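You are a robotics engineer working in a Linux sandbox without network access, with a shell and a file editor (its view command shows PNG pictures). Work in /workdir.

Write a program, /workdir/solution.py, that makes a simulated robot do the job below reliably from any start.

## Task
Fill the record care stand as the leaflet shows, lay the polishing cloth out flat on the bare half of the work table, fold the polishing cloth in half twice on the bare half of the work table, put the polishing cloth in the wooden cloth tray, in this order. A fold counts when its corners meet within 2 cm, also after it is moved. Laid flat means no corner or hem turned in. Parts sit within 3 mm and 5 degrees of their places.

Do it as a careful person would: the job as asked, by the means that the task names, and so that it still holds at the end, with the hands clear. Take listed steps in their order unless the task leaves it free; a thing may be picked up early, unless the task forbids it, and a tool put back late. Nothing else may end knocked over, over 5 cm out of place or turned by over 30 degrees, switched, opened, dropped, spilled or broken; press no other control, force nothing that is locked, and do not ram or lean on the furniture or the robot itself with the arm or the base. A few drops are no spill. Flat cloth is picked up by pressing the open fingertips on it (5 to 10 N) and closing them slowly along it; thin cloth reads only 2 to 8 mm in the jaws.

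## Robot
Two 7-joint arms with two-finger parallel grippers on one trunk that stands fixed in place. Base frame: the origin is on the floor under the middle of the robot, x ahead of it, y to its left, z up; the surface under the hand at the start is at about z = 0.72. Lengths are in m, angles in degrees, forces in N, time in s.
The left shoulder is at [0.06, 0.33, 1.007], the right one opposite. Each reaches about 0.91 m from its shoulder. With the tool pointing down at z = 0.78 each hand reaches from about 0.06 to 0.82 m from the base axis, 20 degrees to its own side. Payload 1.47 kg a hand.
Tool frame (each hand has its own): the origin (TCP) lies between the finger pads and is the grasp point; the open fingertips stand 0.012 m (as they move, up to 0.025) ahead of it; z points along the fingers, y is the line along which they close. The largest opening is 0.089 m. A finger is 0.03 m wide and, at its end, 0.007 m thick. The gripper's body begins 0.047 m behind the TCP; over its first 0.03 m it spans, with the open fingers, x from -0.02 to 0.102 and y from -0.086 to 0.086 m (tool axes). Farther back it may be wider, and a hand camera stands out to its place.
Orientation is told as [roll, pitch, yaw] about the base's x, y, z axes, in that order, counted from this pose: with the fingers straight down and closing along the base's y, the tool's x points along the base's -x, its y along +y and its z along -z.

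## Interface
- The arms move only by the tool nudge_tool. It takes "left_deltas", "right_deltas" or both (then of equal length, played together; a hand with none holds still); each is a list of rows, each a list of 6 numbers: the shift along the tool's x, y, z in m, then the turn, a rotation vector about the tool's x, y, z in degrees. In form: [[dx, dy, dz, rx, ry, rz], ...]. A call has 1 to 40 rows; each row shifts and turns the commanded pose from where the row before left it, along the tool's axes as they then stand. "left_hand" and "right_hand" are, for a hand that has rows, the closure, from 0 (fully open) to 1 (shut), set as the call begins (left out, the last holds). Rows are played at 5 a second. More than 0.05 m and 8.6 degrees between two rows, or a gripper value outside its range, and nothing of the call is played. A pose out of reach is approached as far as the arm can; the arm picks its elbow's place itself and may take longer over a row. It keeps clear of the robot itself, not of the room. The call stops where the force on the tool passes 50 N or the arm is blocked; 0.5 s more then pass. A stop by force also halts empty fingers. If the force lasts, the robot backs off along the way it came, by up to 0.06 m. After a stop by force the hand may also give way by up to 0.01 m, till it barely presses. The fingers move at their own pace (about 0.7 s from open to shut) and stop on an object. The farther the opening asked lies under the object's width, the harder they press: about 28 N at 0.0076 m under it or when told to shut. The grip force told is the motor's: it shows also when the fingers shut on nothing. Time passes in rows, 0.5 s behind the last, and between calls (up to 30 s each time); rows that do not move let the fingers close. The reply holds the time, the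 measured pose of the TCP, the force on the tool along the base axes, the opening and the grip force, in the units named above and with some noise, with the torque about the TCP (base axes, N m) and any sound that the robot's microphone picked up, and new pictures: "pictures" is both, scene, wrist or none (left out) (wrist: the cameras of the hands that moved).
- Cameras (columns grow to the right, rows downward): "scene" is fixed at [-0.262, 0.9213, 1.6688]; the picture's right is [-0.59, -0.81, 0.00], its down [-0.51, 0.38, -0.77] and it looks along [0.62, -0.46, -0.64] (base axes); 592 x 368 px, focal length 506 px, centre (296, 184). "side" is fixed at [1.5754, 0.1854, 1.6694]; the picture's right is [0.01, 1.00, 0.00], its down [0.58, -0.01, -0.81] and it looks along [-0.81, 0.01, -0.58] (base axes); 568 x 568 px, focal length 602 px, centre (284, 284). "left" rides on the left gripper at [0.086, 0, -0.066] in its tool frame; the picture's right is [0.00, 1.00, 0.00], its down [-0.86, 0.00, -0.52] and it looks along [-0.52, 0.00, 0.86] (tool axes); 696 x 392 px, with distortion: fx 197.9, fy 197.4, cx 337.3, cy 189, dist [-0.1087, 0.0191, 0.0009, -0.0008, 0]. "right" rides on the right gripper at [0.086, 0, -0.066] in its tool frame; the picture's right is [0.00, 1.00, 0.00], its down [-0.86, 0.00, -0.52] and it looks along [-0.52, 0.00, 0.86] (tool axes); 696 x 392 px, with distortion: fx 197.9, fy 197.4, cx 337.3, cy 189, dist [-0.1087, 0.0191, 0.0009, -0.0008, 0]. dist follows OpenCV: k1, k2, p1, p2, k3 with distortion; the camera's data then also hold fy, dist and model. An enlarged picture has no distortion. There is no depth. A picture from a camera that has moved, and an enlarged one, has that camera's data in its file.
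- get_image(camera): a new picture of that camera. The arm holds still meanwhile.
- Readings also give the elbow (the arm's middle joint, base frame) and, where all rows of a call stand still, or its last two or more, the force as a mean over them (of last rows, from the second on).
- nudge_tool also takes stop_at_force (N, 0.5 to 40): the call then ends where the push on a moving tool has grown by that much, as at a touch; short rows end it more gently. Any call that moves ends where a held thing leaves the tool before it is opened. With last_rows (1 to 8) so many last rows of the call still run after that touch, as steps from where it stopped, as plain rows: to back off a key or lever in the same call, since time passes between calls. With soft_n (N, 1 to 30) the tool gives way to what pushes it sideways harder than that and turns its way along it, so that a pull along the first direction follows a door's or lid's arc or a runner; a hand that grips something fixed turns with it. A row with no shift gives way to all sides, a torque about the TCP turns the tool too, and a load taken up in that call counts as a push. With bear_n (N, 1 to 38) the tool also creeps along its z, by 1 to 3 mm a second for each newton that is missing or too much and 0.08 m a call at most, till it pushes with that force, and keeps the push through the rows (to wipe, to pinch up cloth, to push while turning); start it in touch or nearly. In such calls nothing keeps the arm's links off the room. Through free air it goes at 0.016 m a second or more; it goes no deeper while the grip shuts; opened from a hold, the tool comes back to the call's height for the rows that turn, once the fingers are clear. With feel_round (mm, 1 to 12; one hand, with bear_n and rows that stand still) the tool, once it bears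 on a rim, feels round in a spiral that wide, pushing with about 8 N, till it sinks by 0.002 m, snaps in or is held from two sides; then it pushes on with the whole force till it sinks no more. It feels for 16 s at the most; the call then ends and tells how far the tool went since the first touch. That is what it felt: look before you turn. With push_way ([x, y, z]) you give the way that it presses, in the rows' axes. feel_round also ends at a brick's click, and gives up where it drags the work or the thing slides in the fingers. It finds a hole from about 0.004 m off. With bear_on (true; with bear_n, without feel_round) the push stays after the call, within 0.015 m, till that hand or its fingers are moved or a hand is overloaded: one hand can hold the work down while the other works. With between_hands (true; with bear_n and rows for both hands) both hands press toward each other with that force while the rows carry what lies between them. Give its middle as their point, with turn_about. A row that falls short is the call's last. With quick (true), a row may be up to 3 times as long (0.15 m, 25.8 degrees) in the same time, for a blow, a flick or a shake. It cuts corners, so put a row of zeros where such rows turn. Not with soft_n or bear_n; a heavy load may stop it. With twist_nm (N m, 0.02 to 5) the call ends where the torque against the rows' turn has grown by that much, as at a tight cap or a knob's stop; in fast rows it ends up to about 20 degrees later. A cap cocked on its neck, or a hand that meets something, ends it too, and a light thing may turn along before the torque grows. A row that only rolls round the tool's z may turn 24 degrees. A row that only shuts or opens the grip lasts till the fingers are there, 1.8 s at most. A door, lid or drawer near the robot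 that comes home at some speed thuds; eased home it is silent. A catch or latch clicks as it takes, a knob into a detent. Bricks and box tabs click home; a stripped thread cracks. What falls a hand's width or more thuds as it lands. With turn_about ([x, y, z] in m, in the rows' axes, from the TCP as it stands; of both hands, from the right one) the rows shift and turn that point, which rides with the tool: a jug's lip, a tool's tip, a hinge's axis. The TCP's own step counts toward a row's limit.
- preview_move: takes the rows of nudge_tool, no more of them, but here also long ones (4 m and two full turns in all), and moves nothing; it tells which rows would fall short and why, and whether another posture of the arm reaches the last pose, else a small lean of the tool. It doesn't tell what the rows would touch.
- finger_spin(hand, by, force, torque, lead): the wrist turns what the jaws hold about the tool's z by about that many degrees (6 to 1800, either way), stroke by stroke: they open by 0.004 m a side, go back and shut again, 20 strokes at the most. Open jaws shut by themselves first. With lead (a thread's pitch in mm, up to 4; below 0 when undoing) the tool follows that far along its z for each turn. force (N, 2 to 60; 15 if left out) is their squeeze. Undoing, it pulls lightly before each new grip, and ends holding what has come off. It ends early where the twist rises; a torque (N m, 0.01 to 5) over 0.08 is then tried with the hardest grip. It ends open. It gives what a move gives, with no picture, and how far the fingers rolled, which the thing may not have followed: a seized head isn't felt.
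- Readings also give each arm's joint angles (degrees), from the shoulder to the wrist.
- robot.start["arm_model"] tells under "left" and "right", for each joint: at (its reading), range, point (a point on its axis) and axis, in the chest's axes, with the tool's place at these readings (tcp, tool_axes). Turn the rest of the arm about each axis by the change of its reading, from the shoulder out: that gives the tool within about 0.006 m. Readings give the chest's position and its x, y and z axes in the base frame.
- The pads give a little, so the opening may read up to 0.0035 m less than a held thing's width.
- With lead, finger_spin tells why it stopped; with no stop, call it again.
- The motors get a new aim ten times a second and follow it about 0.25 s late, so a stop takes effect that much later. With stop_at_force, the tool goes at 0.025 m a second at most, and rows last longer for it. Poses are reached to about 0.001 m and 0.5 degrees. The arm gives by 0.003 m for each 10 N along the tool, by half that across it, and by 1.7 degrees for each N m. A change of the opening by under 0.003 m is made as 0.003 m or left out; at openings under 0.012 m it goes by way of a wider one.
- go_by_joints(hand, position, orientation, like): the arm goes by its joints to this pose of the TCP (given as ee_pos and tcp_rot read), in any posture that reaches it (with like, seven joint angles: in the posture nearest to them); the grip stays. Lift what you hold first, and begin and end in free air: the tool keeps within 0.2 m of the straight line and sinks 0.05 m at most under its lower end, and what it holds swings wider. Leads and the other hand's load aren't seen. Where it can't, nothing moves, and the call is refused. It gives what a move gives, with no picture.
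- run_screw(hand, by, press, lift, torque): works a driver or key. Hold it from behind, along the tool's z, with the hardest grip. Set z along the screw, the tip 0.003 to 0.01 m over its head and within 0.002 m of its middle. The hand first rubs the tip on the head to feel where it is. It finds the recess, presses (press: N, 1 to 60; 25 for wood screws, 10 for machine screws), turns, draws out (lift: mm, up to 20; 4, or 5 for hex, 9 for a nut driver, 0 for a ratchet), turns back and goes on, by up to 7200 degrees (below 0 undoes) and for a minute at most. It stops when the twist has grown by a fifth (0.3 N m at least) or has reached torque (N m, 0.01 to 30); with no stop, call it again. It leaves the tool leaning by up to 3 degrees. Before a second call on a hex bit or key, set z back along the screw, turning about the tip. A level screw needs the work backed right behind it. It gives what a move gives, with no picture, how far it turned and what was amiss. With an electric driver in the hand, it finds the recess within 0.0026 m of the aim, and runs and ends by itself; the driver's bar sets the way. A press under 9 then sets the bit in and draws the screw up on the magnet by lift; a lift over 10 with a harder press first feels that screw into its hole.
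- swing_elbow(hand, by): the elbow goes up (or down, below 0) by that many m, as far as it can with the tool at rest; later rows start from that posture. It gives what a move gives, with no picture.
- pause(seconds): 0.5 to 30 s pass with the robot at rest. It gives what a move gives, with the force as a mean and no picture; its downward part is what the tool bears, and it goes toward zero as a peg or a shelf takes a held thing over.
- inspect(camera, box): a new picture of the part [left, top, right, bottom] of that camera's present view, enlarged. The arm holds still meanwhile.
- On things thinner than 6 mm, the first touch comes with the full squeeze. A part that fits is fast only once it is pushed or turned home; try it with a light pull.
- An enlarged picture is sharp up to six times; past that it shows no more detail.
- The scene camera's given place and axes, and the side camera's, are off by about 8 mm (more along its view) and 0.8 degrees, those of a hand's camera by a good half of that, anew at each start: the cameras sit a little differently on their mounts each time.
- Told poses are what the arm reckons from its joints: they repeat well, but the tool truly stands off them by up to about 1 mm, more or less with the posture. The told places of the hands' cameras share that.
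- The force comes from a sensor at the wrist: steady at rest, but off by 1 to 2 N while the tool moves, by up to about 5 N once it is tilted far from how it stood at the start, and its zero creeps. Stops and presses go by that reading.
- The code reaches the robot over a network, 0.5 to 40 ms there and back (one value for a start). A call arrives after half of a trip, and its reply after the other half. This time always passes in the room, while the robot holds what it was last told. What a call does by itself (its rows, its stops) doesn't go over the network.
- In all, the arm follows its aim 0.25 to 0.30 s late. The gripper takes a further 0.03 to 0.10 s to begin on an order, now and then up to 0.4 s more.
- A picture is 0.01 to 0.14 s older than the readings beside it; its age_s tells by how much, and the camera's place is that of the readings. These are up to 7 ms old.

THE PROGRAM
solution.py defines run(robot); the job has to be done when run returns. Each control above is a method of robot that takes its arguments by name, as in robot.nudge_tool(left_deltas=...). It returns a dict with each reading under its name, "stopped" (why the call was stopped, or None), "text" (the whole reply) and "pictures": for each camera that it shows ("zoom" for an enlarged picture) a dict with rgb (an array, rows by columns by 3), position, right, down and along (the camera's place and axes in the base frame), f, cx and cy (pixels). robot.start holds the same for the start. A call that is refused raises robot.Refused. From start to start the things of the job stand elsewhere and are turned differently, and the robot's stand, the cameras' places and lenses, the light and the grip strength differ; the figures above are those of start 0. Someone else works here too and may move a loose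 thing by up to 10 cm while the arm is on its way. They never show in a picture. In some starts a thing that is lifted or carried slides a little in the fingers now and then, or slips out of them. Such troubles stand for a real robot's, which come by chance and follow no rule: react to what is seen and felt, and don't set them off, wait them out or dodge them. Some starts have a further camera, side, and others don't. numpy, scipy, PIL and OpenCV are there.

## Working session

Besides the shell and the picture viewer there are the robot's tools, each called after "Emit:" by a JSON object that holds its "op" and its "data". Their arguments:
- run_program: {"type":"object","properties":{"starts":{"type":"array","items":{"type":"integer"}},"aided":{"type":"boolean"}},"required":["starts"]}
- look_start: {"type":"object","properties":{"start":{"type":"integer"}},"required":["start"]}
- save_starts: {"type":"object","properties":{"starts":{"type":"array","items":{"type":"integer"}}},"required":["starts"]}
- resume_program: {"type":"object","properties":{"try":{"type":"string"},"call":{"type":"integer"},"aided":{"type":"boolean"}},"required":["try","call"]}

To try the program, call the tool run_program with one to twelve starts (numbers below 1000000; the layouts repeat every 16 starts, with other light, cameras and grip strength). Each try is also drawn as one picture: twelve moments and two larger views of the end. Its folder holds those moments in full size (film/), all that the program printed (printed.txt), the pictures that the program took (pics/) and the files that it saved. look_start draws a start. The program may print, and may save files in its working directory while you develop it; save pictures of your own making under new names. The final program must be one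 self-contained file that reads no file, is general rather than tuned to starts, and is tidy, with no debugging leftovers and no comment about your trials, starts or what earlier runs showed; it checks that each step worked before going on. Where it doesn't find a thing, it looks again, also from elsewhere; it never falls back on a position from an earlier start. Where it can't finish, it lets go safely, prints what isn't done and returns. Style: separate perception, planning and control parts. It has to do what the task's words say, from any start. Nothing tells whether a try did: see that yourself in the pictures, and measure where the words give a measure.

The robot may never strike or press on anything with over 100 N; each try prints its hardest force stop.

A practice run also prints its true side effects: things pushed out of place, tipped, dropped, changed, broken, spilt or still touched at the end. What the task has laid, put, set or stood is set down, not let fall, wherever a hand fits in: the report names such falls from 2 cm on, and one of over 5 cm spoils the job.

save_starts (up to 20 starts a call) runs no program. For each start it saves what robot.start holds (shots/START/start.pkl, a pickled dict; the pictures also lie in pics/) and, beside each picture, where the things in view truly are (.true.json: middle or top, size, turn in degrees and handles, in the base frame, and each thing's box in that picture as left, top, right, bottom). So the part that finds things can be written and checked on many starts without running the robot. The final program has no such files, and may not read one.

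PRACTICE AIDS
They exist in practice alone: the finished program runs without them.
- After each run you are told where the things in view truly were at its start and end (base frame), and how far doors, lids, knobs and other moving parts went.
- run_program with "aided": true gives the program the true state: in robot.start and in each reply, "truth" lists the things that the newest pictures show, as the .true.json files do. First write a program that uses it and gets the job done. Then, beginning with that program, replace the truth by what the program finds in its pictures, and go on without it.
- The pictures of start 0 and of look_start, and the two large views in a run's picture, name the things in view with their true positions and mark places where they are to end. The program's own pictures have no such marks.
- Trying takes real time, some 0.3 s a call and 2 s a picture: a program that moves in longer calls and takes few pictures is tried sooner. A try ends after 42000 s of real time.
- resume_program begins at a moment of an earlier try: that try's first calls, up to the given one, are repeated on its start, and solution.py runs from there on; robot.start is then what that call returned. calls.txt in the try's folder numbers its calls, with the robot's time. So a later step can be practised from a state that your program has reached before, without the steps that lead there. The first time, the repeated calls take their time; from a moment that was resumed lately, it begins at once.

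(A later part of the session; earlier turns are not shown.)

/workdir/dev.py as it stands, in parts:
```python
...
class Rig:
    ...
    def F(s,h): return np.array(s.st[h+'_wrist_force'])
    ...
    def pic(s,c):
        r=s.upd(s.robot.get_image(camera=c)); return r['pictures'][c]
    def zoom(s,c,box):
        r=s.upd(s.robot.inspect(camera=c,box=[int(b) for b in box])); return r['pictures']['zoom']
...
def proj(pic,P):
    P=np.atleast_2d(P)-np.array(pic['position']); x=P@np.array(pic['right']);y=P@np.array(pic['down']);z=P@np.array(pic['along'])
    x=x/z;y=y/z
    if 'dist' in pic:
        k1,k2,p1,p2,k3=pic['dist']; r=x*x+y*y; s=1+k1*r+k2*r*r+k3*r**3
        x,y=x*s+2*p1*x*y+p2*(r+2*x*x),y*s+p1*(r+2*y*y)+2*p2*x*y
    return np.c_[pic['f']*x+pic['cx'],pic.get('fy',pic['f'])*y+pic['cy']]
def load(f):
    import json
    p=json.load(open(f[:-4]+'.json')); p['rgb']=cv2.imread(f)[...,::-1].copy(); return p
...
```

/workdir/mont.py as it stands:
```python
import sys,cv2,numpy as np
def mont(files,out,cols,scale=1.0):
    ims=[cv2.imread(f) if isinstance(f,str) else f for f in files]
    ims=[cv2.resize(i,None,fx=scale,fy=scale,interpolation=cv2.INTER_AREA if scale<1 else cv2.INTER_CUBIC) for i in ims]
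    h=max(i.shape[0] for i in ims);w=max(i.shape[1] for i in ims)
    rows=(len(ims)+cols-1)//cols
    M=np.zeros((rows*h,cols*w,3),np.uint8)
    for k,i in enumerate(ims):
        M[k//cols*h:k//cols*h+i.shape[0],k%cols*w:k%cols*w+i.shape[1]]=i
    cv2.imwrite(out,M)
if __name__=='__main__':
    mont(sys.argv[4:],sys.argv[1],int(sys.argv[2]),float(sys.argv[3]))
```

Emit:
{"op": "run_program", "data": {"starts": [0,3,5,10], "aided": true}}

```text
start 0: the program ran to its end; ended at 39 s after 38 calls; force stops 0; side effects: none; picture: runs/011_start0/film.png
truly, at the start (base frame, m): record wash bottle middle [0.53, 0.615, 0.8], turned -90.0 degrees; stylus fluid vial middle [0.45, 0.435, 0.78], turned -90.0 degrees; record weight middle [0.525, 0.53, 0.766], turned -90.0 degrees; single adaptor middle [0.448, 0.496, 0.754], turned -90.0 degrees; velvet record brush middle [0.447, 0.596, 0.763], turned -86.0 degrees; bubble level middle [0.52, 0.445, 0.757], turned -90.0 degrees; polishing cloth middle [0.554, 0.234, 0.742], its own corners [[0.574, 0.213, 0.721], [0.636, 0.168, 0.725], [0.55, 0.274, 0.721], [0.449, 0.256, 0.721]], 21% lying open; bare half of the work table top [0.65, 0.46, 0.72], turned -90.0 degrees; tray top [0.518, -0.177, 0.725], turned -98.0 degrees; wooden cloth tray middle [0.518, -0.177, 0.731], turned -98.0 degrees; cream care board middle [0.565, 0.53, 0.734], turned -90.0 degrees; record care stand middle [0.65, 0.53, 0.76], turned -90.0 degrees
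truly, at the end (base frame, m): record wash bottle middle [0.53, 0.615, 0.8], turned -90.0 degrees; stylus fluid vial middle [0.45, 0.435, 0.78], turned -90.0 degrees; record weight middle [0.525, 0.53, 0.766], turned -90.0 degrees; single adaptor middle [0.448, 0.496, 0.754], turned -90.0 degrees; velvet record brush middle [0.447, 0.596, 0.763], turned -86.0 degrees; bubble level middle [0.52, 0.445, 0.757], turned -90.0 degrees; polishing cloth middle [0.554, 0.234, 0.742], its own corners [[0.574, 0.213, 0.721], [0.636, 0.168, 0.725], [0.55, 0.274, 0.721], [0.449, 0.256, 0.721]], 21% lying open; bare half of the work table top [0.65, 0.46, 0.72], turned -90.0 degrees; tray top [0.518, -0.177, 0.725], turned -98.0 degrees; wooden cloth tray middle [0.518, -0.177, 0.731], turned -98.0 degrees; cream care board middle [0.565, 0.53, 0.734], turned -90.0 degrees; record care stand middle [0.65, 0.53, 0.76], turned -90.0 degrees; leaflet middle [0.871, 0.395, 0.853], turned -77.0 degrees
[-74.6, -30.0, 38.0, 116.5, 17.9, 88.1, 138.7]
ght_wrist_force: [0.2, -0.2, 0.2]
right_wrist_torque: [0.04, 0.04, 0.01]
right_finger_gap: 0.0888
right_grip_force: 0.0
right_joint angles: [18.1, -25.6, -3.8, 127.9, -1.8, 77.6, -134.8]
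right_elbow: [-0.014, -0.3582, 1.2939]
chest position: [0.0001, 0.0001, 1.0071]
chest axes: [[1.0, 0.0, 0.0], [0.0, 1.0, 0.0], [0.0, 0.0, 1.0]]
 t=8.0 real=15 l:[0.4001 0.3302 1.0494] [0.1, -0.1, 45.1] gap 0.0888 g 0.1 F[0.4 0.2 0.3] r:[ 0.3994 -0.2498  1.0496] [-0.1, -0.2, -30.1] gap 0.0888 g 0.0 F[ 0.2 -0.2  0.2]
[34.1, -31.1, -26.4, 128.8, -13.6, 79.9, -121.4]
reach 0.488 [ 0.     -0.0002 -0.0001] [30.2, 10.2, -54.6, 105.6, 10.1, 74.9, -172.7]
reach 0.400 [ 0.0004 -0.0002  0.0002] [39.2, -5.8, -48.4, 126.8, -14.4, 52.3, -120.7]
reach 0.505 [ 0.0009 -0.0007 -0.0001] [27.0, 20.7, -52.5, 99.4, 23.8, 71.3, -112.6]
reach 0.562 [-0.0009  0.0007  0.0004] [27.1, 38.4, -56.3, 82.6, 28.2, 77.1, -70.0]
reach 0.538 [ 0.0005 -0.0007 -0.0004] [2.7, 31.0, -42.7, 88.7, 37.3, 84.5, -137.8]
reach 0.338 [-0.0007  0.0001 -0.0002] [24.6, -13.2, -38.9, 139.9, -22.6, 40.1, -138.1]
reach 0.556 [ 0.0005 -0.0004  0.0001] [7.1, 35.8, -39.8, 84.2, 24.1, 69.8, -171.1]
reach 0.521 [0.0003 0.0007 0.0002] [20.8, 29.7, -40.0, 95.7, 21.3, 63.4, -160.5]
reach 0.559 [ 0.0006 -0.0005 -0.0002] [13.1, 39.2, -41.9, 81.4, 36.5, 76.1, -124.6]
reach 0.575 [-0.0009  0.0012 -0.0003] [10.3, 42.4, -46.2, 77.5, 32.0, 73.4, -127.3]
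reach 0.372 [-0.0001 -0.0001 -0.0006] [46.6, -2.1, -62.6, 133.7, -12.5, 41.2, -127.4]
reach 0.269 [0.     0.0003 0.0009] [35.9, -26.1, -42.6, 152.2, -41.1, 47.1, -96.4]
reach 0.344 [-0.0001  0.0008 -0.0009] [40.8, -15.3, -65.8, 137.6, -32.8, 42.0, -122.1]
 t=38.9 real=88 l:[0.5004 0.2    0.9501] [-0.1, 0.3, 90.0] gap 0.0304 g 0.1 F[-0.1 -0.2 -0.1] r:[ 0.3998 -0.2499  1.0493] [-0.1, -0.2, -30.1] gap 0.0888 g 0.1 F[ 0.1 -0.3 -0.1]

start 3: the program ran to its end; ended at 44 s after 38 calls; force stops 0; side effects: none; picture: runs/011_start3/film.png
truly, at the start (base frame, m): record wash bottle middle [0.63, 0.565, 0.8], turned -90.0 degrees; stylus fluid vial middle [0.55, 0.385, 0.78], turned -90.0 degrees; record weight middle [0.625, 0.48, 0.766], turned -90.0 degrees; single adaptor middle [0.548, 0.446, 0.754], turned -90.0 degrees; velvet record brush middle [0.547, 0.546, 0.763], turned -86.0 degrees; bubble level middle [0.62, 0.395, 0.757], turned -90.0 degrees; polishing cloth middle [0.654, 0.184, 0.742], its own corners [[0.674, 0.163, 0.721], [0.736, 0.118, 0.725], [0.65, 0.224, 0.721], [0.549, 0.206, 0.721]], 21% lying open; bare half of the work table top [0.75, 0.41, 0.72], turned -90.0 degrees; tray top [0.617, -0.22, 0.725], turned -90.0 degrees; wooden cloth tray middle [0.617, -0.22, 0.731], turned -90.0 degrees; cream care board middle [0.665, 0.48, 0.734], turned -90.0 degrees
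truly, at the end (base frame, m): record wash bottle middle [0.63, 0.565, 0.8], turned -90.0 degrees; stylus fluid vial middle [0.55, 0.385, 0.78], turned -90.0 degrees; record weight middle [0.625, 0.48, 0.766], turned -90.0 degrees; single adaptor middle [0.548, 0.446, 0.754], turned -90.0 degrees; velvet record brush middle [0.547, 0.546, 0.763], turned -86.0 degrees; bubble level middle [0.62, 0.395, 0.757], turned -90.0 degrees; polishing cloth middle [0.654, 0.184, 0.742], its own corners [[0.674, 0.163, 0.721], [0.736, 0.118, 0.725], [0.65, 0.224, 0.721], [0.549, 0.206, 0.721]], 21% lying open; bare half of the work table top [0.75, 0.41, 0.72], turned -90.0 degrees; tray top [0.617, -0.22, 0.725], turned -90.0 degrees; cream care board middle [0.665, 0.48, 0.734], turned -90.0 degrees; wooden cloth tray middle [0.617, -0.22, 0.731], turned -90.0 degrees; record care stand middle [0.75, 0.48, 0.76], turned -90.0 degrees
[-42.9, -15.4, 12.7, 111.2, 3.4, 83.9, 148.9]
]
right_wrist_force: [0.1, 0.2, 0.2]
right_wrist_torque: [-0.03, 0.01, 0.0]
right_finger_gap: 0.089
right_grip_force: 0.0
right_joint angles: [16.5, -25.3, -2.5, 127.6, -1.2, 77.8, -135.2]
right_elbow: [-0.0139, -0.3541, 1.294]
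chest position: [-0.0, -0.0001, 1.007]
chest axes: [[1.0, 0.0, 0.0], [0.0, 1.0, 0.0], [0.0, 0.0, 1.0]]
 t=8.0 real=15 l:[0.4    0.3293 1.0494] [0.1, 0.0, 44.8] gap 0.089 g 0.0 F[ 0.2 -0.2 -0.2] r:[ 0.3997 -0.2494  1.0499] [-0.2, 0.0, -30.2] gap 0.089 g 0.0 F[0.1 0.2 0.2]
[33.9, -30.9, -26.2, 128.7, -13.4, 79.9, -121.8]
reach 0.561 [-0.0006  0.0012  0.0005] [19.4, 28.0, -42.5, 83.2, 20.3, 82.1, -169.3]
reach 0.487 [ 0.0004  0.0017 -0.0001] [42.5, 20.3, -51.5, 105.4, 10.5, 56.8, -132.0]
reach 0.583 [-0.0007 -0.001   0.0001] [20.4, 39.1, -47.9, 74.0, 34.2, 80.5, -107.3]
reach 0.648 [-0.     -0.0009  0.0006] [2.3, 64.7, -44.8, 24.0, 37.1, 99.7, -54.6]
reach 0.601 [ 0.0007  0.001  -0.001 ] [0.0, 45.7, -38.6, 64.7, 44.6, 90.5, -127.0]
reach 0.423 [-0.0012 -0.0002 -0.0001] [47.5, 10.1, -55.1, 122.0, 0.8, 40.9, -147.4]
reach 0.632 [0.0009 0.0007 0.0024] [0.2, 56.1, -36.5, 47.2, 30.3, 84.5, -160.8]
reach 0.609 [-0.0008  0.001  -0.0007] [14.9, 50.3, -38.1, 62.2, 29.9, 77.6, -154.4]
reach 0.642 [ 0.0003 -0.0004 -0.0003] [0.7, 62.1, -34.4, 37.1, 40.6, 90.1, -109.6]
reach 0.653 [-0.0029 -0.0003 -0.0012] [-14.3, 63.0, 1.9, 29.1, -0.4, 87.8, -103.4]
reach 0.457 [ 0.002  -0.0006  0.0014] [-12.3, 14.8, 5.1, 112.9, -11.3, 47.6, -120.2]
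reach 0.363 [0.     0.0004 0.0001] [-6.5, -0.6, 7.8, 134.7, -18.9, 40.9, -104.8]
reach 0.419 [ 0.0002  0.0006 -0.0004] [-15.2, 7.2, -0.2, 122.4, -14.7, 41.5, -125.1]
 t=44.5 real=96 l:[0.5002 0.2    0.9497] [0.0, -0.1, 90.1] gap 0.0301 g 0.1 F[-0.1  0.   0.1] r:[ 0.3998 -0.2496  1.0499] [-0.2, 0.0, -30.2] gap 0.089 g 0.1 F[0.2 0.1 0.3]

start 5: the program ran to its end; ended at 45 s after 38 calls; force stops 0; side effects: none; picture: runs/011_start5/film.png
truly, at the start (base frame, m): record wash bottle middle [0.48, 0.565, 0.8], turned -90.0 degrees; stylus fluid vial middle [0.4, 0.385, 0.78], turned -90.0 degrees; record weight middle [0.475, 0.48, 0.766], turned -90.0 degrees; single adaptor middle [0.398, 0.446, 0.754], turned -90.0 degrees; velvet record brush middle [0.397, 0.546, 0.763], turned -86.0 degrees; bubble level middle [0.47, 0.395, 0.757], turned -90.0 degrees; polishing cloth middle [0.504, 0.184, 0.742], its own corners [[0.524, 0.163, 0.721], [0.586, 0.118, 0.725], [0.5, 0.224, 0.721], [0.399, 0.206, 0.721]], 21% lying open; bare half of the work table top [0.6, 0.41, 0.72], turned -90.0 degrees; tray top [0.453, -0.154, 0.725], turned -92.0 degrees; cream care board middle [0.515, 0.48, 0.734], turned -90.0 degrees; record care stand middle [0.6, 0.48, 0.76], turned -90.0 degrees; wooden cloth tray middle [0.453, -0.154, 0.731], turned -92.0 degrees
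truly, at the end (base frame, m): record wash bottle middle [0.48, 0.565, 0.8], turned -90.0 degrees; stylus fluid vial middle [0.4, 0.385, 0.78], turned -90.0 degrees; record weight middle [0.475, 0.48, 0.766], turned -90.0 degrees; single adaptor middle [0.398, 0.446, 0.754], turned -90.0 degrees; velvet record brush middle [0.397, 0.546, 0.763], turned -86.0 degrees; bubble level middle [0.47, 0.395, 0.757], turned -90.0 degrees; polishing cloth middle [0.504, 0.184, 0.742], its own corners [[0.524, 0.163, 0.721], [0.586, 0.118, 0.725], [0.5, 0.224, 0.721], [0.399, 0.206, 0.721]], 21% lying open; bare half of the work table top [0.6, 0.41, 0.72], turned -90.0 degrees; tray top [0.453, -0.154, 0.725], turned -92.0 degrees; wooden cloth tray middle [0.453, -0.154, 0.731], turned -92.0 degrees; cream care board middle [0.515, 0.48, 0.734], turned -90.0 degrees; record care stand middle [0.6, 0.48, 0.76], turned -90.0 degrees; leaflet middle [0.846, 0.334, 0.853], turned -93.0 degrees; badge tray middle [0.67, -0.31, 0.732], turned -90.0 degrees; pin badge middle [0.698, -0.26, 0.727], turned -97.0 degrees; pin badge middle [0.697, -0.31, 0.727], turned -96.0 degrees
[-43.6, -13.5, 17.9, 110.0, 4.1, 82.7, 153.3]
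orce: [-0.2, 0.1, -0.2]
right_wrist_torque: [-0.01, -0.04, 0.0]
right_finger_gap: 0.0887
right_grip_force: 0.0
right_joint angles: [27.1, -26.0, -11.2, 127.7, -4.9, 77.9, -131.9]
right_elbow: [-0.0092, -0.3769, 1.293]
chest position: [0.0001, -0.0001, 1.0071]
chest axes: [[1.0, 0.0, -0.0001], [0.0, 1.0, 0.0], [0.0001, 0.0, 1.0]]
 t=8.3 real=16 l:[0.3997 0.3303 1.0498] [-0.1, 0.1, 45.0] gap 0.0887 g 0.1 F[ 0.2 -0.2  0.1] r:[ 0.3996 -0.25    1.0503] [0.1, 0.0, -30.1] gap 0.0887 g 0.0 F[-0.2  0.1 -0.2]
[32.8, -30.8, -25.6, 128.7, -12.8, 79.8, -122.2]
reach 0.432 [ 0.0004 -0.0008  0.0006] [34.7, -9.4, -48.4, 119.9, -5.2, 72.1, -155.9]
reach 0.351 [-0.0002  0.0007  0.    ] [30.0, -17.4, -32.6, 137.2, -20.6, 54.6, -110.5]
reach 0.449 [-0.0001  0.0006  0.0004] [26.1, 1.8, -40.8, 115.7, 8.2, 63.6, -98.3]
reach 0.508 [ 0.0005 -0.0002 -0.0008] [29.8, 20.1, -44.4, 99.8, 11.9, 68.5, -57.8]
reach 0.473 [-0.0004 -0.0003  0.0007] [8.3, 14.0, -39.3, 108.5, 28.3, 74.2, -132.5]
reach 0.286 [-0.0003 -0.0007 -0.0003] [17.4, -24.7, -25.9, 150.3, -26.7, 43.4, -129.0]
reach 0.495 [-0.0006  0.0003 -0.    ] [13.1, 20.8, -36.8, 103.4, 14.5, 61.8, -164.2]
reach 0.465 [ 0.0002 -0.0003 -0.0003] [22.3, 15.9, -32.4, 111.2, 11.0, 57.0, -150.4]
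reach 0.500 [ 0.0006  0.0001 -0.0009] [18.7, 23.8, -36.4, 101.4, 27.3, 64.8, -118.6]
reach 0.514 [0.0001 0.0003 0.0006] [17.6, 26.4, -41.7, 98.1, 20.4, 63.2, -120.5]
reach 0.316 [-0.0004  0.      0.0007] [28.9, -15.6, -39.6, 144.5, -23.8, 44.3, -113.6]
reach 0.225 [0.     0.0005 0.0001] [26.5, -34.4, -24.7, 161.3, -35.0, 50.2, -91.9]
reach 0.284 [ 0.0012 -0.0019  0.0003] [21.2, -26.0, -42.1, 149.5, -37.8, 45.8, -114.1]
 t=45.2 real=97 l:[0.5007 0.1995 0.9499] [0.0, -0.2, 89.8] gap 0.0301 g 0.1 F[ 0.4 -0.3  0.4] r:[ 0.3996 -0.2499  1.0504] [0.1, 0.0, -30.1] gap 0.0887 g 0.0 F[-0.3 -0.1 -0.1]

start 10: the program ran to its end; ended at 39 s after 38 calls; force stops 0; side effects: none; picture: runs/011_start10/film.png
truly, at the start (base frame, m): record wash bottle middle [0.53, 0.465, 0.8], turned -90.0 degrees; stylus fluid vial middle [0.45, 0.285, 0.78], turned -90.0 degrees; record weight middle [0.525, 0.38, 0.766], turned -90.0 degrees; single adaptor middle [0.448, 0.346, 0.754], turned -90.0 degrees; velvet record brush middle [0.447, 0.446, 0.763], turned -86.0 degrees; bubble level middle [0.52, 0.295, 0.757], turned -90.0 degrees; polishing cloth middle [0.554, 0.084, 0.742], its own corners [[0.574, 0.063, 0.721], [0.636, 0.018, 0.725], [0.55, 0.124, 0.721], [0.448, 0.106, 0.721]], 21% lying open; bare half of the work table top [0.65, 0.31, 0.72], turned -90.0 degrees; tray top [0.525, -0.285, 0.725], turned -90.0 degrees; cream care board middle [0.565, 0.38, 0.734], turned -90.0 degrees; record care stand middle [0.65, 0.38, 0.76], turned -90.0 degrees
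truly, at the end (base frame, m): record wash bottle middle [0.53, 0.465, 0.8], turned -90.0 degrees; stylus fluid vial middle [0.45, 0.285, 0.78], turned -90.0 degrees; record weight middle [0.525, 0.38, 0.766], turned -90.0 degrees; single adaptor middle [0.448, 0.346, 0.754], turned -90.0 degrees; velvet record brush middle [0.447, 0.446, 0.763], turned -86.0 degrees; bubble level middle [0.52, 0.295, 0.757], turned -90.0 degrees; polishing cloth middle [0.554, 0.084, 0.742], its own corners [[0.574, 0.063, 0.721], [0.636, 0.018, 0.725], [0.55, 0.124, 0.721], [0.448, 0.106, 0.721]], 21% lying open; bare half of the work table top [0.65, 0.31, 0.72], turned -90.0 degrees; tray top [0.525, -0.285, 0.725], turned -90.0 degrees; cream care board middle [0.565, 0.38, 0.734], turned -90.0 degrees; record care stand middle [0.65, 0.38, 0.76], turned -90.0 degrees; wooden cloth tray middle [0.525, -0.285, 0.731], turned -90.0 degrees; leaflet middle [0.889, 0.19, 0.853], turned -98.0 degrees
[-23.2, -10.8, 7.1, 123.3, 1.5, 67.5, 163.2]
t_wrist_force: [-0.1, 0.0, 0.0]
right_wrist_torque: [0.0, 0.0, 0.0]
right_finger_gap: 0.0888
right_grip_force: 0.1
right_joint angles: [14.4, -25.5, -0.8, 127.9, -0.5, 77.4, -136.2]
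right_elbow: [-0.0161, -0.3501, 1.294]
chest position: [-0.0002, 0.0, 1.0071]
chest axes: [[1.0, 0.0, -0.0001], [0.0, 1.0, 0.0], [0.0001, 0.0, 1.0]]
 t=8.2 real=16 l:[0.3999 0.3293 1.0497] [0.0, -0.2, 44.9] gap 0.0888 g 0.1 F[-0.2  0.   0.3] r:[ 0.4002 -0.2499  1.0498] [0.0, -0.2, -30.0] gap 0.0888 g 0.1 F[-0.1  0.   0. ]
[34.7, -31.4, -26.7, 128.8, -13.9, 79.9, -121.2]
reach 0.459 [ 0.      0.0008 -0.0006] [39.3, 0.4, -42.7, 113.1, 3.7, 72.1, -149.8]
reach 0.402 [ 0.0001 -0.0011  0.001 ] [43.0, -4.8, -32.9, 126.4, -13.1, 55.3, -102.3]
reach 0.479 [ 0.0004  0.0011 -0.0007] [33.7, 10.3, -38.2, 107.5, 13.9, 64.5, -90.2]
reach 0.549 [ 0.0001 -0.      0.0002] [34.7, 29.9, -42.8, 86.9, 17.7, 73.9, -49.8]
reach 0.479 [-0.0001 -0.0008  0.0001] [16.3, 15.4, -34.7, 106.9, 31.1, 70.3, -121.2]
reach 0.334 [0.0001 0.0006 0.0006] [29.1, -13.1, -21.7, 140.9, -21.9, 43.9, -117.7]
reach 0.518 [-0.0007  0.0009 -0.002 ] [18.1, 25.1, -31.3, 96.7, 15.0, 63.6, -152.6]
reach 0.509 [-0.      0.0012  0.0007] [26.1, 24.1, -26.9, 99.3, 13.0, 60.7, -140.2]
reach 0.533 [ 0.0005 -0.0017 -0.0001] [22.5, 30.2, -30.9, 91.2, 28.9, 66.4, -108.1]
reach 0.540 [-0.0004 -0.     -0.0006] [22.3, 31.4, -37.0, 89.8, 21.4, 66.1, -109.6]
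reach 0.360 [-0.0007 -0.001   0.0002] [40.9, -4.7, -36.6, 136.0, -15.4, 44.6, -105.2]
reach 0.293 [ 0.0008  0.0011 -0.0005] [45.6, -17.2, -26.5, 148.5, -29.2, 48.5, -80.0]
reach 0.313 [ 0.0001 -0.0015 -0.0006] [36.2, -18.0, -39.5, 144.4, -32.2, 46.5, -100.7]
 t=39.4 real=89 l:[0.5004 0.1992 0.9499] [0.1, 0.1, 90.1] gap 0.0305 g 0.1 F[-0.3 -0.2 -0.1] r:[ 0.3999 -0.2497  1.05  ] [0.0, -0.2, -30.0] gap 0.0888 g 0.1 F[ 0.  -0.1 -0.2]
```

```bash
cd /workdir; ls -la --time-style=full-iso runs/01[1-4]*/solution.py runs/01[1-4]*/film.png; cat runs/*_start3/printed.txt
```

```text
-rw-r--r-- 1 agent agent 1459834 1970-01-01 00:00:00.000000000 +0000 runs/011_start0/film.png
-rw-r--r-- 1 agent agent    1774 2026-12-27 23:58:22.064042305 +0000 runs/011_start0/solution.py
-rw-r--r-- 1 agent agent 1451404 1970-01-01 00:00:00.000000000 +0000 runs/011_start10/film.png
-rw-r--r-- 1 agent agent    1774 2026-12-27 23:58:19.474445574 +0000 runs/011_start10/solution.py
-rw-r--r-- 1 agent agent 1490382 1970-01-01 00:00:00.000000000 +0000 runs/011_start3/film.png
-rw-r--r-- 1 agent agent    1774 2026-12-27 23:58:21.222235673 +0000 runs/011_start3/solution.py
-rw-r--r-- 1 agent agent 1549502 1970-01-01 00:00:00.000000000 +0000 runs/011_start5/film.png
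-rw-r--r-- 1 agent agent    1774 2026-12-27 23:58:19.759100907 +0000 runs/011_start5/solution.py
[-42.9, -15.4, 12.7, 111.2, 3.4, 83.9, 148.9]
]
right_wrist_force: [0.1, 0.2, 0.2]
right_wrist_torque: [-0.03, 0.01, 0.0]
right_finger_gap: 0.089
right_grip_force: 0.0
right_joint angles: [16.5, -25.3, -2.5, 127.6, -1.2, 77.8, -135.2]
right_elbow: [-0.0139, -0.3541, 1.294]
chest position: [-0.0, -0.0001, 1.007]
chest axes: [[1.0, 0.0, 0.0], [0.0, 1.0, 0.0], [0.0, 0.0, 1.0]]
 t=8.0 real=15 l:[0.4    0.3293 1.0494] [0.1, 0.0, 44.8] gap 0.089 g 0.0 F[ 0.2 -0.2 -0.2] r:[ 0.3997 -0.2494  1.0499] [-0.2, 0.0, -30.2] gap 0.089 g 0.0 F[0.1 0.2 0.2]
[33.9, -30.9, -26.2, 128.7, -13.4, 79.9, -121.8]
reach 0.561 [-0.0006  0.0012  0.0005] [19.4, 28.0, -42.5, 83.2, 20.3, 82.1, -169.3]
reach 0.487 [ 0.0004  0.0017 -0.0001] [42.5, 20.3, -51.5, 105.4, 10.5, 56.8, -132.0]
reach 0.583 [-0.0007 -0.001   0.0001] [20.4, 39.1, -47.9, 74.0, 34.2, 80.5, -107.3]
reach 0.648 [-0.     -0.0009  0.0006] [2.3, 64.7, -44.8, 24.0, 37.1, 99.7, -54.6]
reach 0.601 [ 0.0007  0.001  -0.001 ] [0.0, 45.7, -38.6, 64.7, 44.6, 90.5, -127.0]
reach 0.423 [-0.0012 -0.0002 -0.0001] [47.5, 10.1, -55.1, 122.0, 0.8, 40.9, -147.4]
reach 0.632 [0.0009 0.0007 0.0024] [0.2, 56.1, -36.5, 47.2, 30.3, 84.5, -160.8]
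reach 0.609 [-0.0008  0.001  -0.0007] [14.9, 50.3, -38.1, 62.2, 29.9, 77.6, -154.4]
reach 0.642 [ 0.0003 -0.0004 -0.0003] [0.7, 62.1, -34.4, 37.1, 40.6, 90.1, -109.6]
reach 0.653 [-0.0029 -0.0003 -0.0012] [-14.3, 63.0, 1.9, 29.1, -0.4, 87.8, -103.4]
reach 0.457 [ 0.002  -0.0006  0.0014] [-12.3, 14.8, 5.1, 112.9, -11.3, 47.6, -120.2]
reach 0.363 [0.     0.0004 0.0001] [-6.5, -0.6, 7.8, 134.7, -18.9, 40.9, -104.8]
reach 0.419 [ 0.0002  0.0006 -0.0004] [-15.2, 7.2, -0.2, 122.4, -14.7, 41.5, -125.1]
 t=44.5 real=96 l:[0.5002 0.2    0.9497] [0.0, -0.1, 90.1] gap 0.0301 g 0.1 F[-0.1  0.   0.1] r:[ 0.3998 -0.2496  1.0499] [-0.2, 0.0, -30.2] gap 0.089 g 0.1 F[0.2 0.1 0.3]
```

```bash
cd /workdir
python3 -c "
import glob,cv2,numpy as np
from mont import mont
f=sorted(glob.glob('runs/011_start0/pics/*zoom.png'))
mont([f[i] for i in (0,4,6,7,9,10,11,12)],'v/a.png',3,0.95)
mont(f[13:16],'v/b.png',3,1)
"
```

```text
(no output)
```

View /workdir/v/a.png

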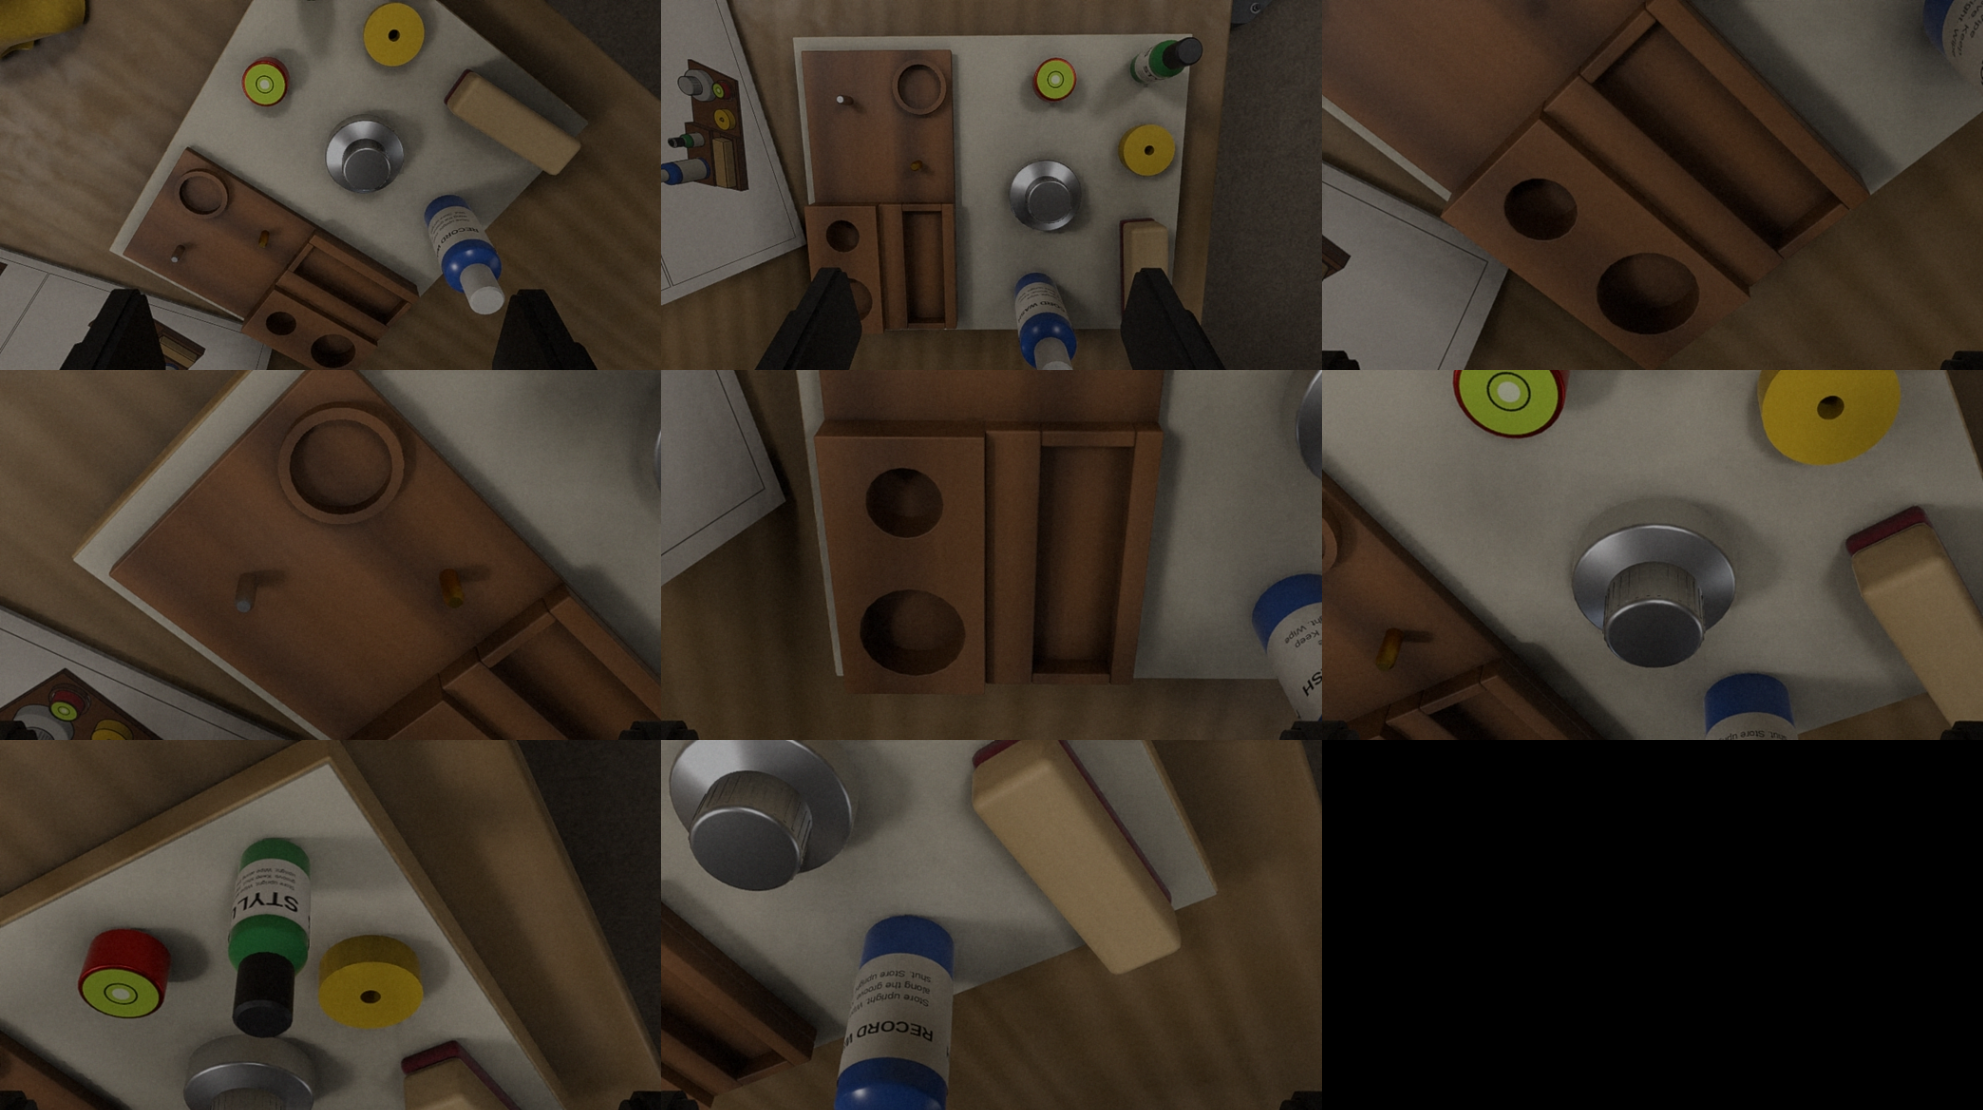

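View /workdir/v/b.png

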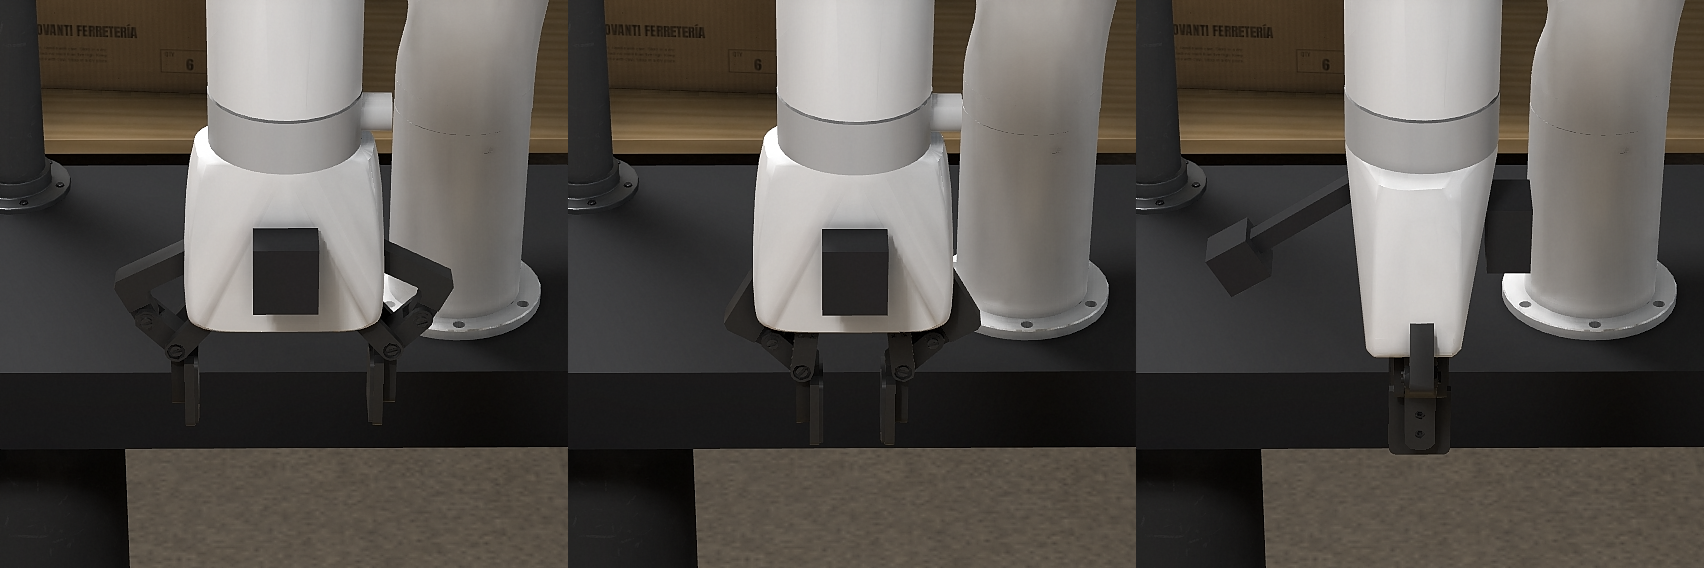

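```bash
cd /workdir
cat > cal_test.py <<'E'
from dev import *
import sys,itertools
from scipy.optimize import least_squares
def feats(pic):
    g=cv2.cvtColor(pic['rgb'],cv2.COLOR_RGB2GRAY).astype(np.float32)
    g=np.clip(g*(200/np.percentile(g,97)),0,255).astype(np.uint8)
    k,d=cv2.SIFT_create(contrastThreshold=0.008,enable_precise_upscale=True).detectAndCompute(g,None)
    uv=np.array([x.pt for x in k]); return np.c_[(uv[:,0]-pic['cx'])/pic['f'],(uv[:,1]-pic['cy'])/pic['f'],np.ones(len(uv))],d,np.array([x.size for x in k])
def pose(pic,q):
    A=np.c_[pic['right'],pic['down'],pic['along']]
    return pic['position']+A@q[:3],A@Rot.from_rotvec(q[3:6]).as_matrix()
def tri(c1,d1,c2,d2):
    n=np.cross(d1,d2); nn=np.linalg.norm(n,axis=1); b=c2-c1
    t1=np.einsum('ij,ij->i',np.cross(b,d2),n)/nn**2; t2=np.einsum('ij,ij->i',np.cross(b,d1),n)/nn**2
    return (n@b)/nn,t1,t2
for s in (0,3,5,10):
    D,T,S=pickle.load(open(f'runs/011_start{s}/data.pkl','rb'))
    for sel in (range(6),range(13)):
        P=[D[i][0] for i in sel]; F=[feats(p) for p in P]; M=[]
        for i,j in itertools.combinations(range(len(P)),2):
            m=cv2.BFMatcher().knnMatch(F[i][1],F[j][1],k=2); m=[a for a,b in m if a.distance<0.75*b.distance]
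            if not m: continue
            a=F[i][0][[x.queryIdx for x in m]]; b=F[j][0][[x.trainIdx for x in m]]
            (c1,A1),(c2,A2)=pose(P[i],np.zeros(6)),pose(P[j],np.zeros(6))
            e,t1,t2=tri(c1,a@A1.T,c2,b@A2.T); ok=(abs(e)<0.025)&(t1>0.15)&(t2>0.15)&(t1<0.6)
            M.append((i,j,a[ok],b[ok]))
        def res(q):
            C=[pose(p,q) for p in P]
            return np.concatenate([tri(C[i][0],a@C[i][1].T,C[j][0],b@C[j][1].T)[0] for i,j,a,b in M])*1000
        q=np.zeros(6)
        for sc in (3,1,0.3): q=least_squares(res,q,loss='cauchy',f_scale=sc,x_scale=0.01).x
        r=res(q); print(s,len(P),len(r),(abs(r)<0.5).sum(),'med %.2f'%np.median(abs(r)),q[:3]*1000,np.degrees(q[3:]))
    np.save(f'runs/011_start{s}/q.npy',q)
E
python3 cal_test.py
```

```text
0 6 521 139 med 1.69 [-1.5773 -5.6866  3.3539] [-0.3633  0.3005  0.0913]
0 13 1203 273 med 1.65 [ 0.0998 -4.0392 -6.2163] [-0.14    0.0648  0.2649]
3 6 707 289 med 0.78 [-6.6871  3.3379 -3.0468] [-0.2302  0.3636 -0.0405]
3 13 1521 547 med 0.90 [-4.6931  4.1826 -4.0266] [-0.092   0.0693  0.0654]
5 6 364 130 med 1.04 [ 0.8719 -5.9251  7.4496] [-0.2735  0.4858 -0.1126]
5 13 817 298 med 0.88 [ 1.5151 -4.8962  3.8656] [-0.1496  0.3835  0.2323]
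10 6 659 157 med 1.41 [ 0.9119 -0.537   8.055 ] [-0.591   0.2636 -0.7735]
10 13 1392 369 med 1.28 [ 1.7825  1.6615 -2.3671] [-0.1821  0.151  -0.1171]
```

```bash
cd /workdir; cat > ortho.py <<'E'
from dev import *
def fixed(pic,q):
    A=np.c_[pic['right'],pic['down'],pic['along']]; p=dict(pic); p['position']=pic['position']+A@q[:3]; B=A@Rot.from_rotvec(q[3:6]).as_matrix()
    p['right'],p['down'],p['along']=B.T; return p
def ortho(pic,c,z,hx,hy,res):
    X,Y=np.meshgrid(np.arange(hx,-hx,-res),np.arange(hy,-hy,-res),indexing='ij')
    uv=proj(pic,np.c_[X.ravel()+c[0],Y.ravel()+c[1],np.full(X.size,z)]).astype(np.float32).reshape(*X.shape,2)
    return cv2.remap(pic['rgb'][...,::-1],uv[...,0],uv[...,1],cv2.INTER_CUBIC)
if __name__=='__main__':
    s=5;D,T,S=pickle.load(open(f'runs/011_start{s}/data.pkl','rb')); q=np.load(f'runs/011_start{s}/q.npy'); out=[]
    for i,z in ((9,0.772),(8,0.756)):
        im=ortho(fixed(D[i][0],q),S,z,0.07,0.12,0.00025); im=cv2.convertScaleAbs(im,alpha=220/np.percentile(im,99))
        for x in range(-6,7): 
            cv2.line(im,(0,280-x*40),(12,280-x*40),(0,255,0),1); cv2.putText(im,str(x*10),(14,284-x*40),0,0.35,(0,255,0))
            for y in range(-11,12): cv2.circle(im,(480-y*40,280-x*40),1,(0,255,0),-1)
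        for y in range(-11,12): cv2.putText(im,str(y*10),(470-y*40,12),0,0.35,(0,255,0))
        out.append(im)
    cv2.imwrite('v/a.png',np.hstack(out))
E
python3 ortho.py
```

```text
(no output)
```

View /workdir/v/a.png

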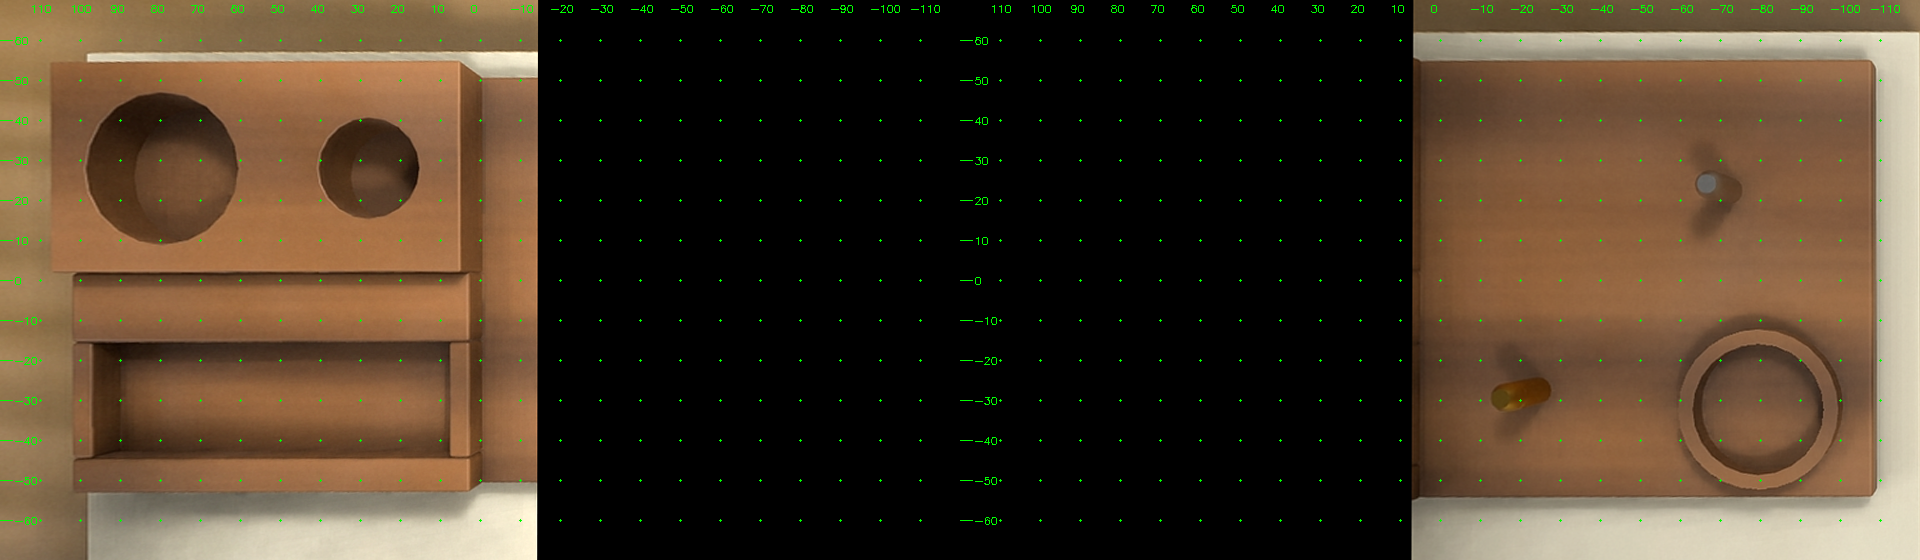

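```bash
cd /workdir; cat > col.py <<'E'
from dev import *
import json,glob
np.set_printoptions(precision=2)
A={}
for s in range(16):
    d=pickle.load(open(f'shots/{s}/start.pkl','rb')); T={}
    for f in glob.glob(f'shots/{s}/pics/*.true.json'):
        for t in json.load(open(f))['things']: T[t['name']]=t
    b=np.array(T['cream care board']['centre']); b[2]=0.748
    pts={'board':b+[-0.005,-0.04,0],'stand':b+[0.085,-0.05,0.008],'table':b+[-0.1,-0.42,-0.028],'table2':b+[-0.12,0.2,-0.028],'tray':T['tray']['top'],'cloth':np.array(T['polishing cloth']['centre'])+[0.0,0.03,0.03],'brush':np.array(T['velvet record brush']['centre'])+[0,0,0.015],'adaptor':np.array(T['single adaptor']['centre'])+[0,0,0.005]}
    for c in('left','right'):
        p=d['pictures'][c]; row={}
        for n,P in pts.items():
            if c=='right' and n in('table2','brush','adaptor') or c=='left' and n=='tray': continue
            u=proj(p,P)[0].round().astype(int); k=3
            v=np.median(p['rgb'][u[1]-k:u[1]+k+1,u[0]-k:u[0]+k+1].reshape(-1,3),0); A.setdefault((c,n),[]).append(v+0.5)
for k,v in A.items():
    v=np.array(v); print(k,'R',np.percentile(v[:,0],[0,50,100]),'g/r',np.percentile(v[:,1]/v[:,0],[0,10,50,90,100]),'b/r',np.percentile(v[:,2]/v[:,0],[0,10,50,90,100]))
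E
python3 col.py; python3 mont.py v/a.png 4 0.68 shots/{1,2,3,4,6,7,8,11,12,13,14,15}/pics/000_left.png
```

```text
('left', 'board') R [120.5 238.5 255.5] g/r [0.95 0.96 0.98 1.   1.01] b/r [0.8  0.86 0.89 0.94 0.96]
('left', 'stand') R [ 89.5 178.5 220.5] g/r [0.71 0.73 0.76 0.81 0.83] b/r [0.51 0.52 0.58 0.68 0.69]
('left', 'table') R [ 93.5 173.  209.5] g/r [0.78 0.81 0.83 0.85 0.85] b/r [0.5  0.54 0.57 0.61 0.62]
('left', 'table2') R [ 75.5 156.5 198.5] g/r [0.75 0.77 0.8  0.82 0.84] b/r [0.47 0.5  0.53 0.55 0.58]
('left', 'cloth') R [ 97.5 175.5 202.5] g/r [0.78 0.78 0.81 0.84 0.85] b/r [0.23 0.28 0.34 0.39 0.41]
('left', 'brush') R [ 98.5 236.  255.5] g/r [0.83 0.86 0.87 0.94 0.97] b/r [0.59 0.62 0.66 0.74 0.84]
('left', 'adaptor') R [123.5 242.5 255.5] g/r [0.83 0.86 0.93 0.98 1.  ] b/r [0.26 0.31 0.42 0.51 0.57]
('right', 'board') R [194.5 223.5 255.5] g/r [0.87 0.91 0.96 1.   1.03] b/r [0.61 0.75 0.84 0.92 1.  ]
('right', 'stand') R [116.5 155.5 188.5] g/r [0.63 0.66 0.7  0.72 0.74] b/r [0.39 0.41 0.46 0.5  0.52]
('right', 'table') R [151.5 176.  198.5] g/r [0.76 0.78 0.84 0.86 0.88] b/r [0.5  0.53 0.63 0.67 0.69]
('right', 'tray') R [ 94.5 118.  176.5] g/r [0.7  0.72 0.75 0.81 0.82] b/r [0.52 0.55 0.62 0.72 0.75]
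('right', 'cloth') R [ 45.5 158.5 185.5] g/r [0.73 0.77 0.8  0.87 0.96] b/r [0.34 0.36 0.43 0.51 0.93]
```

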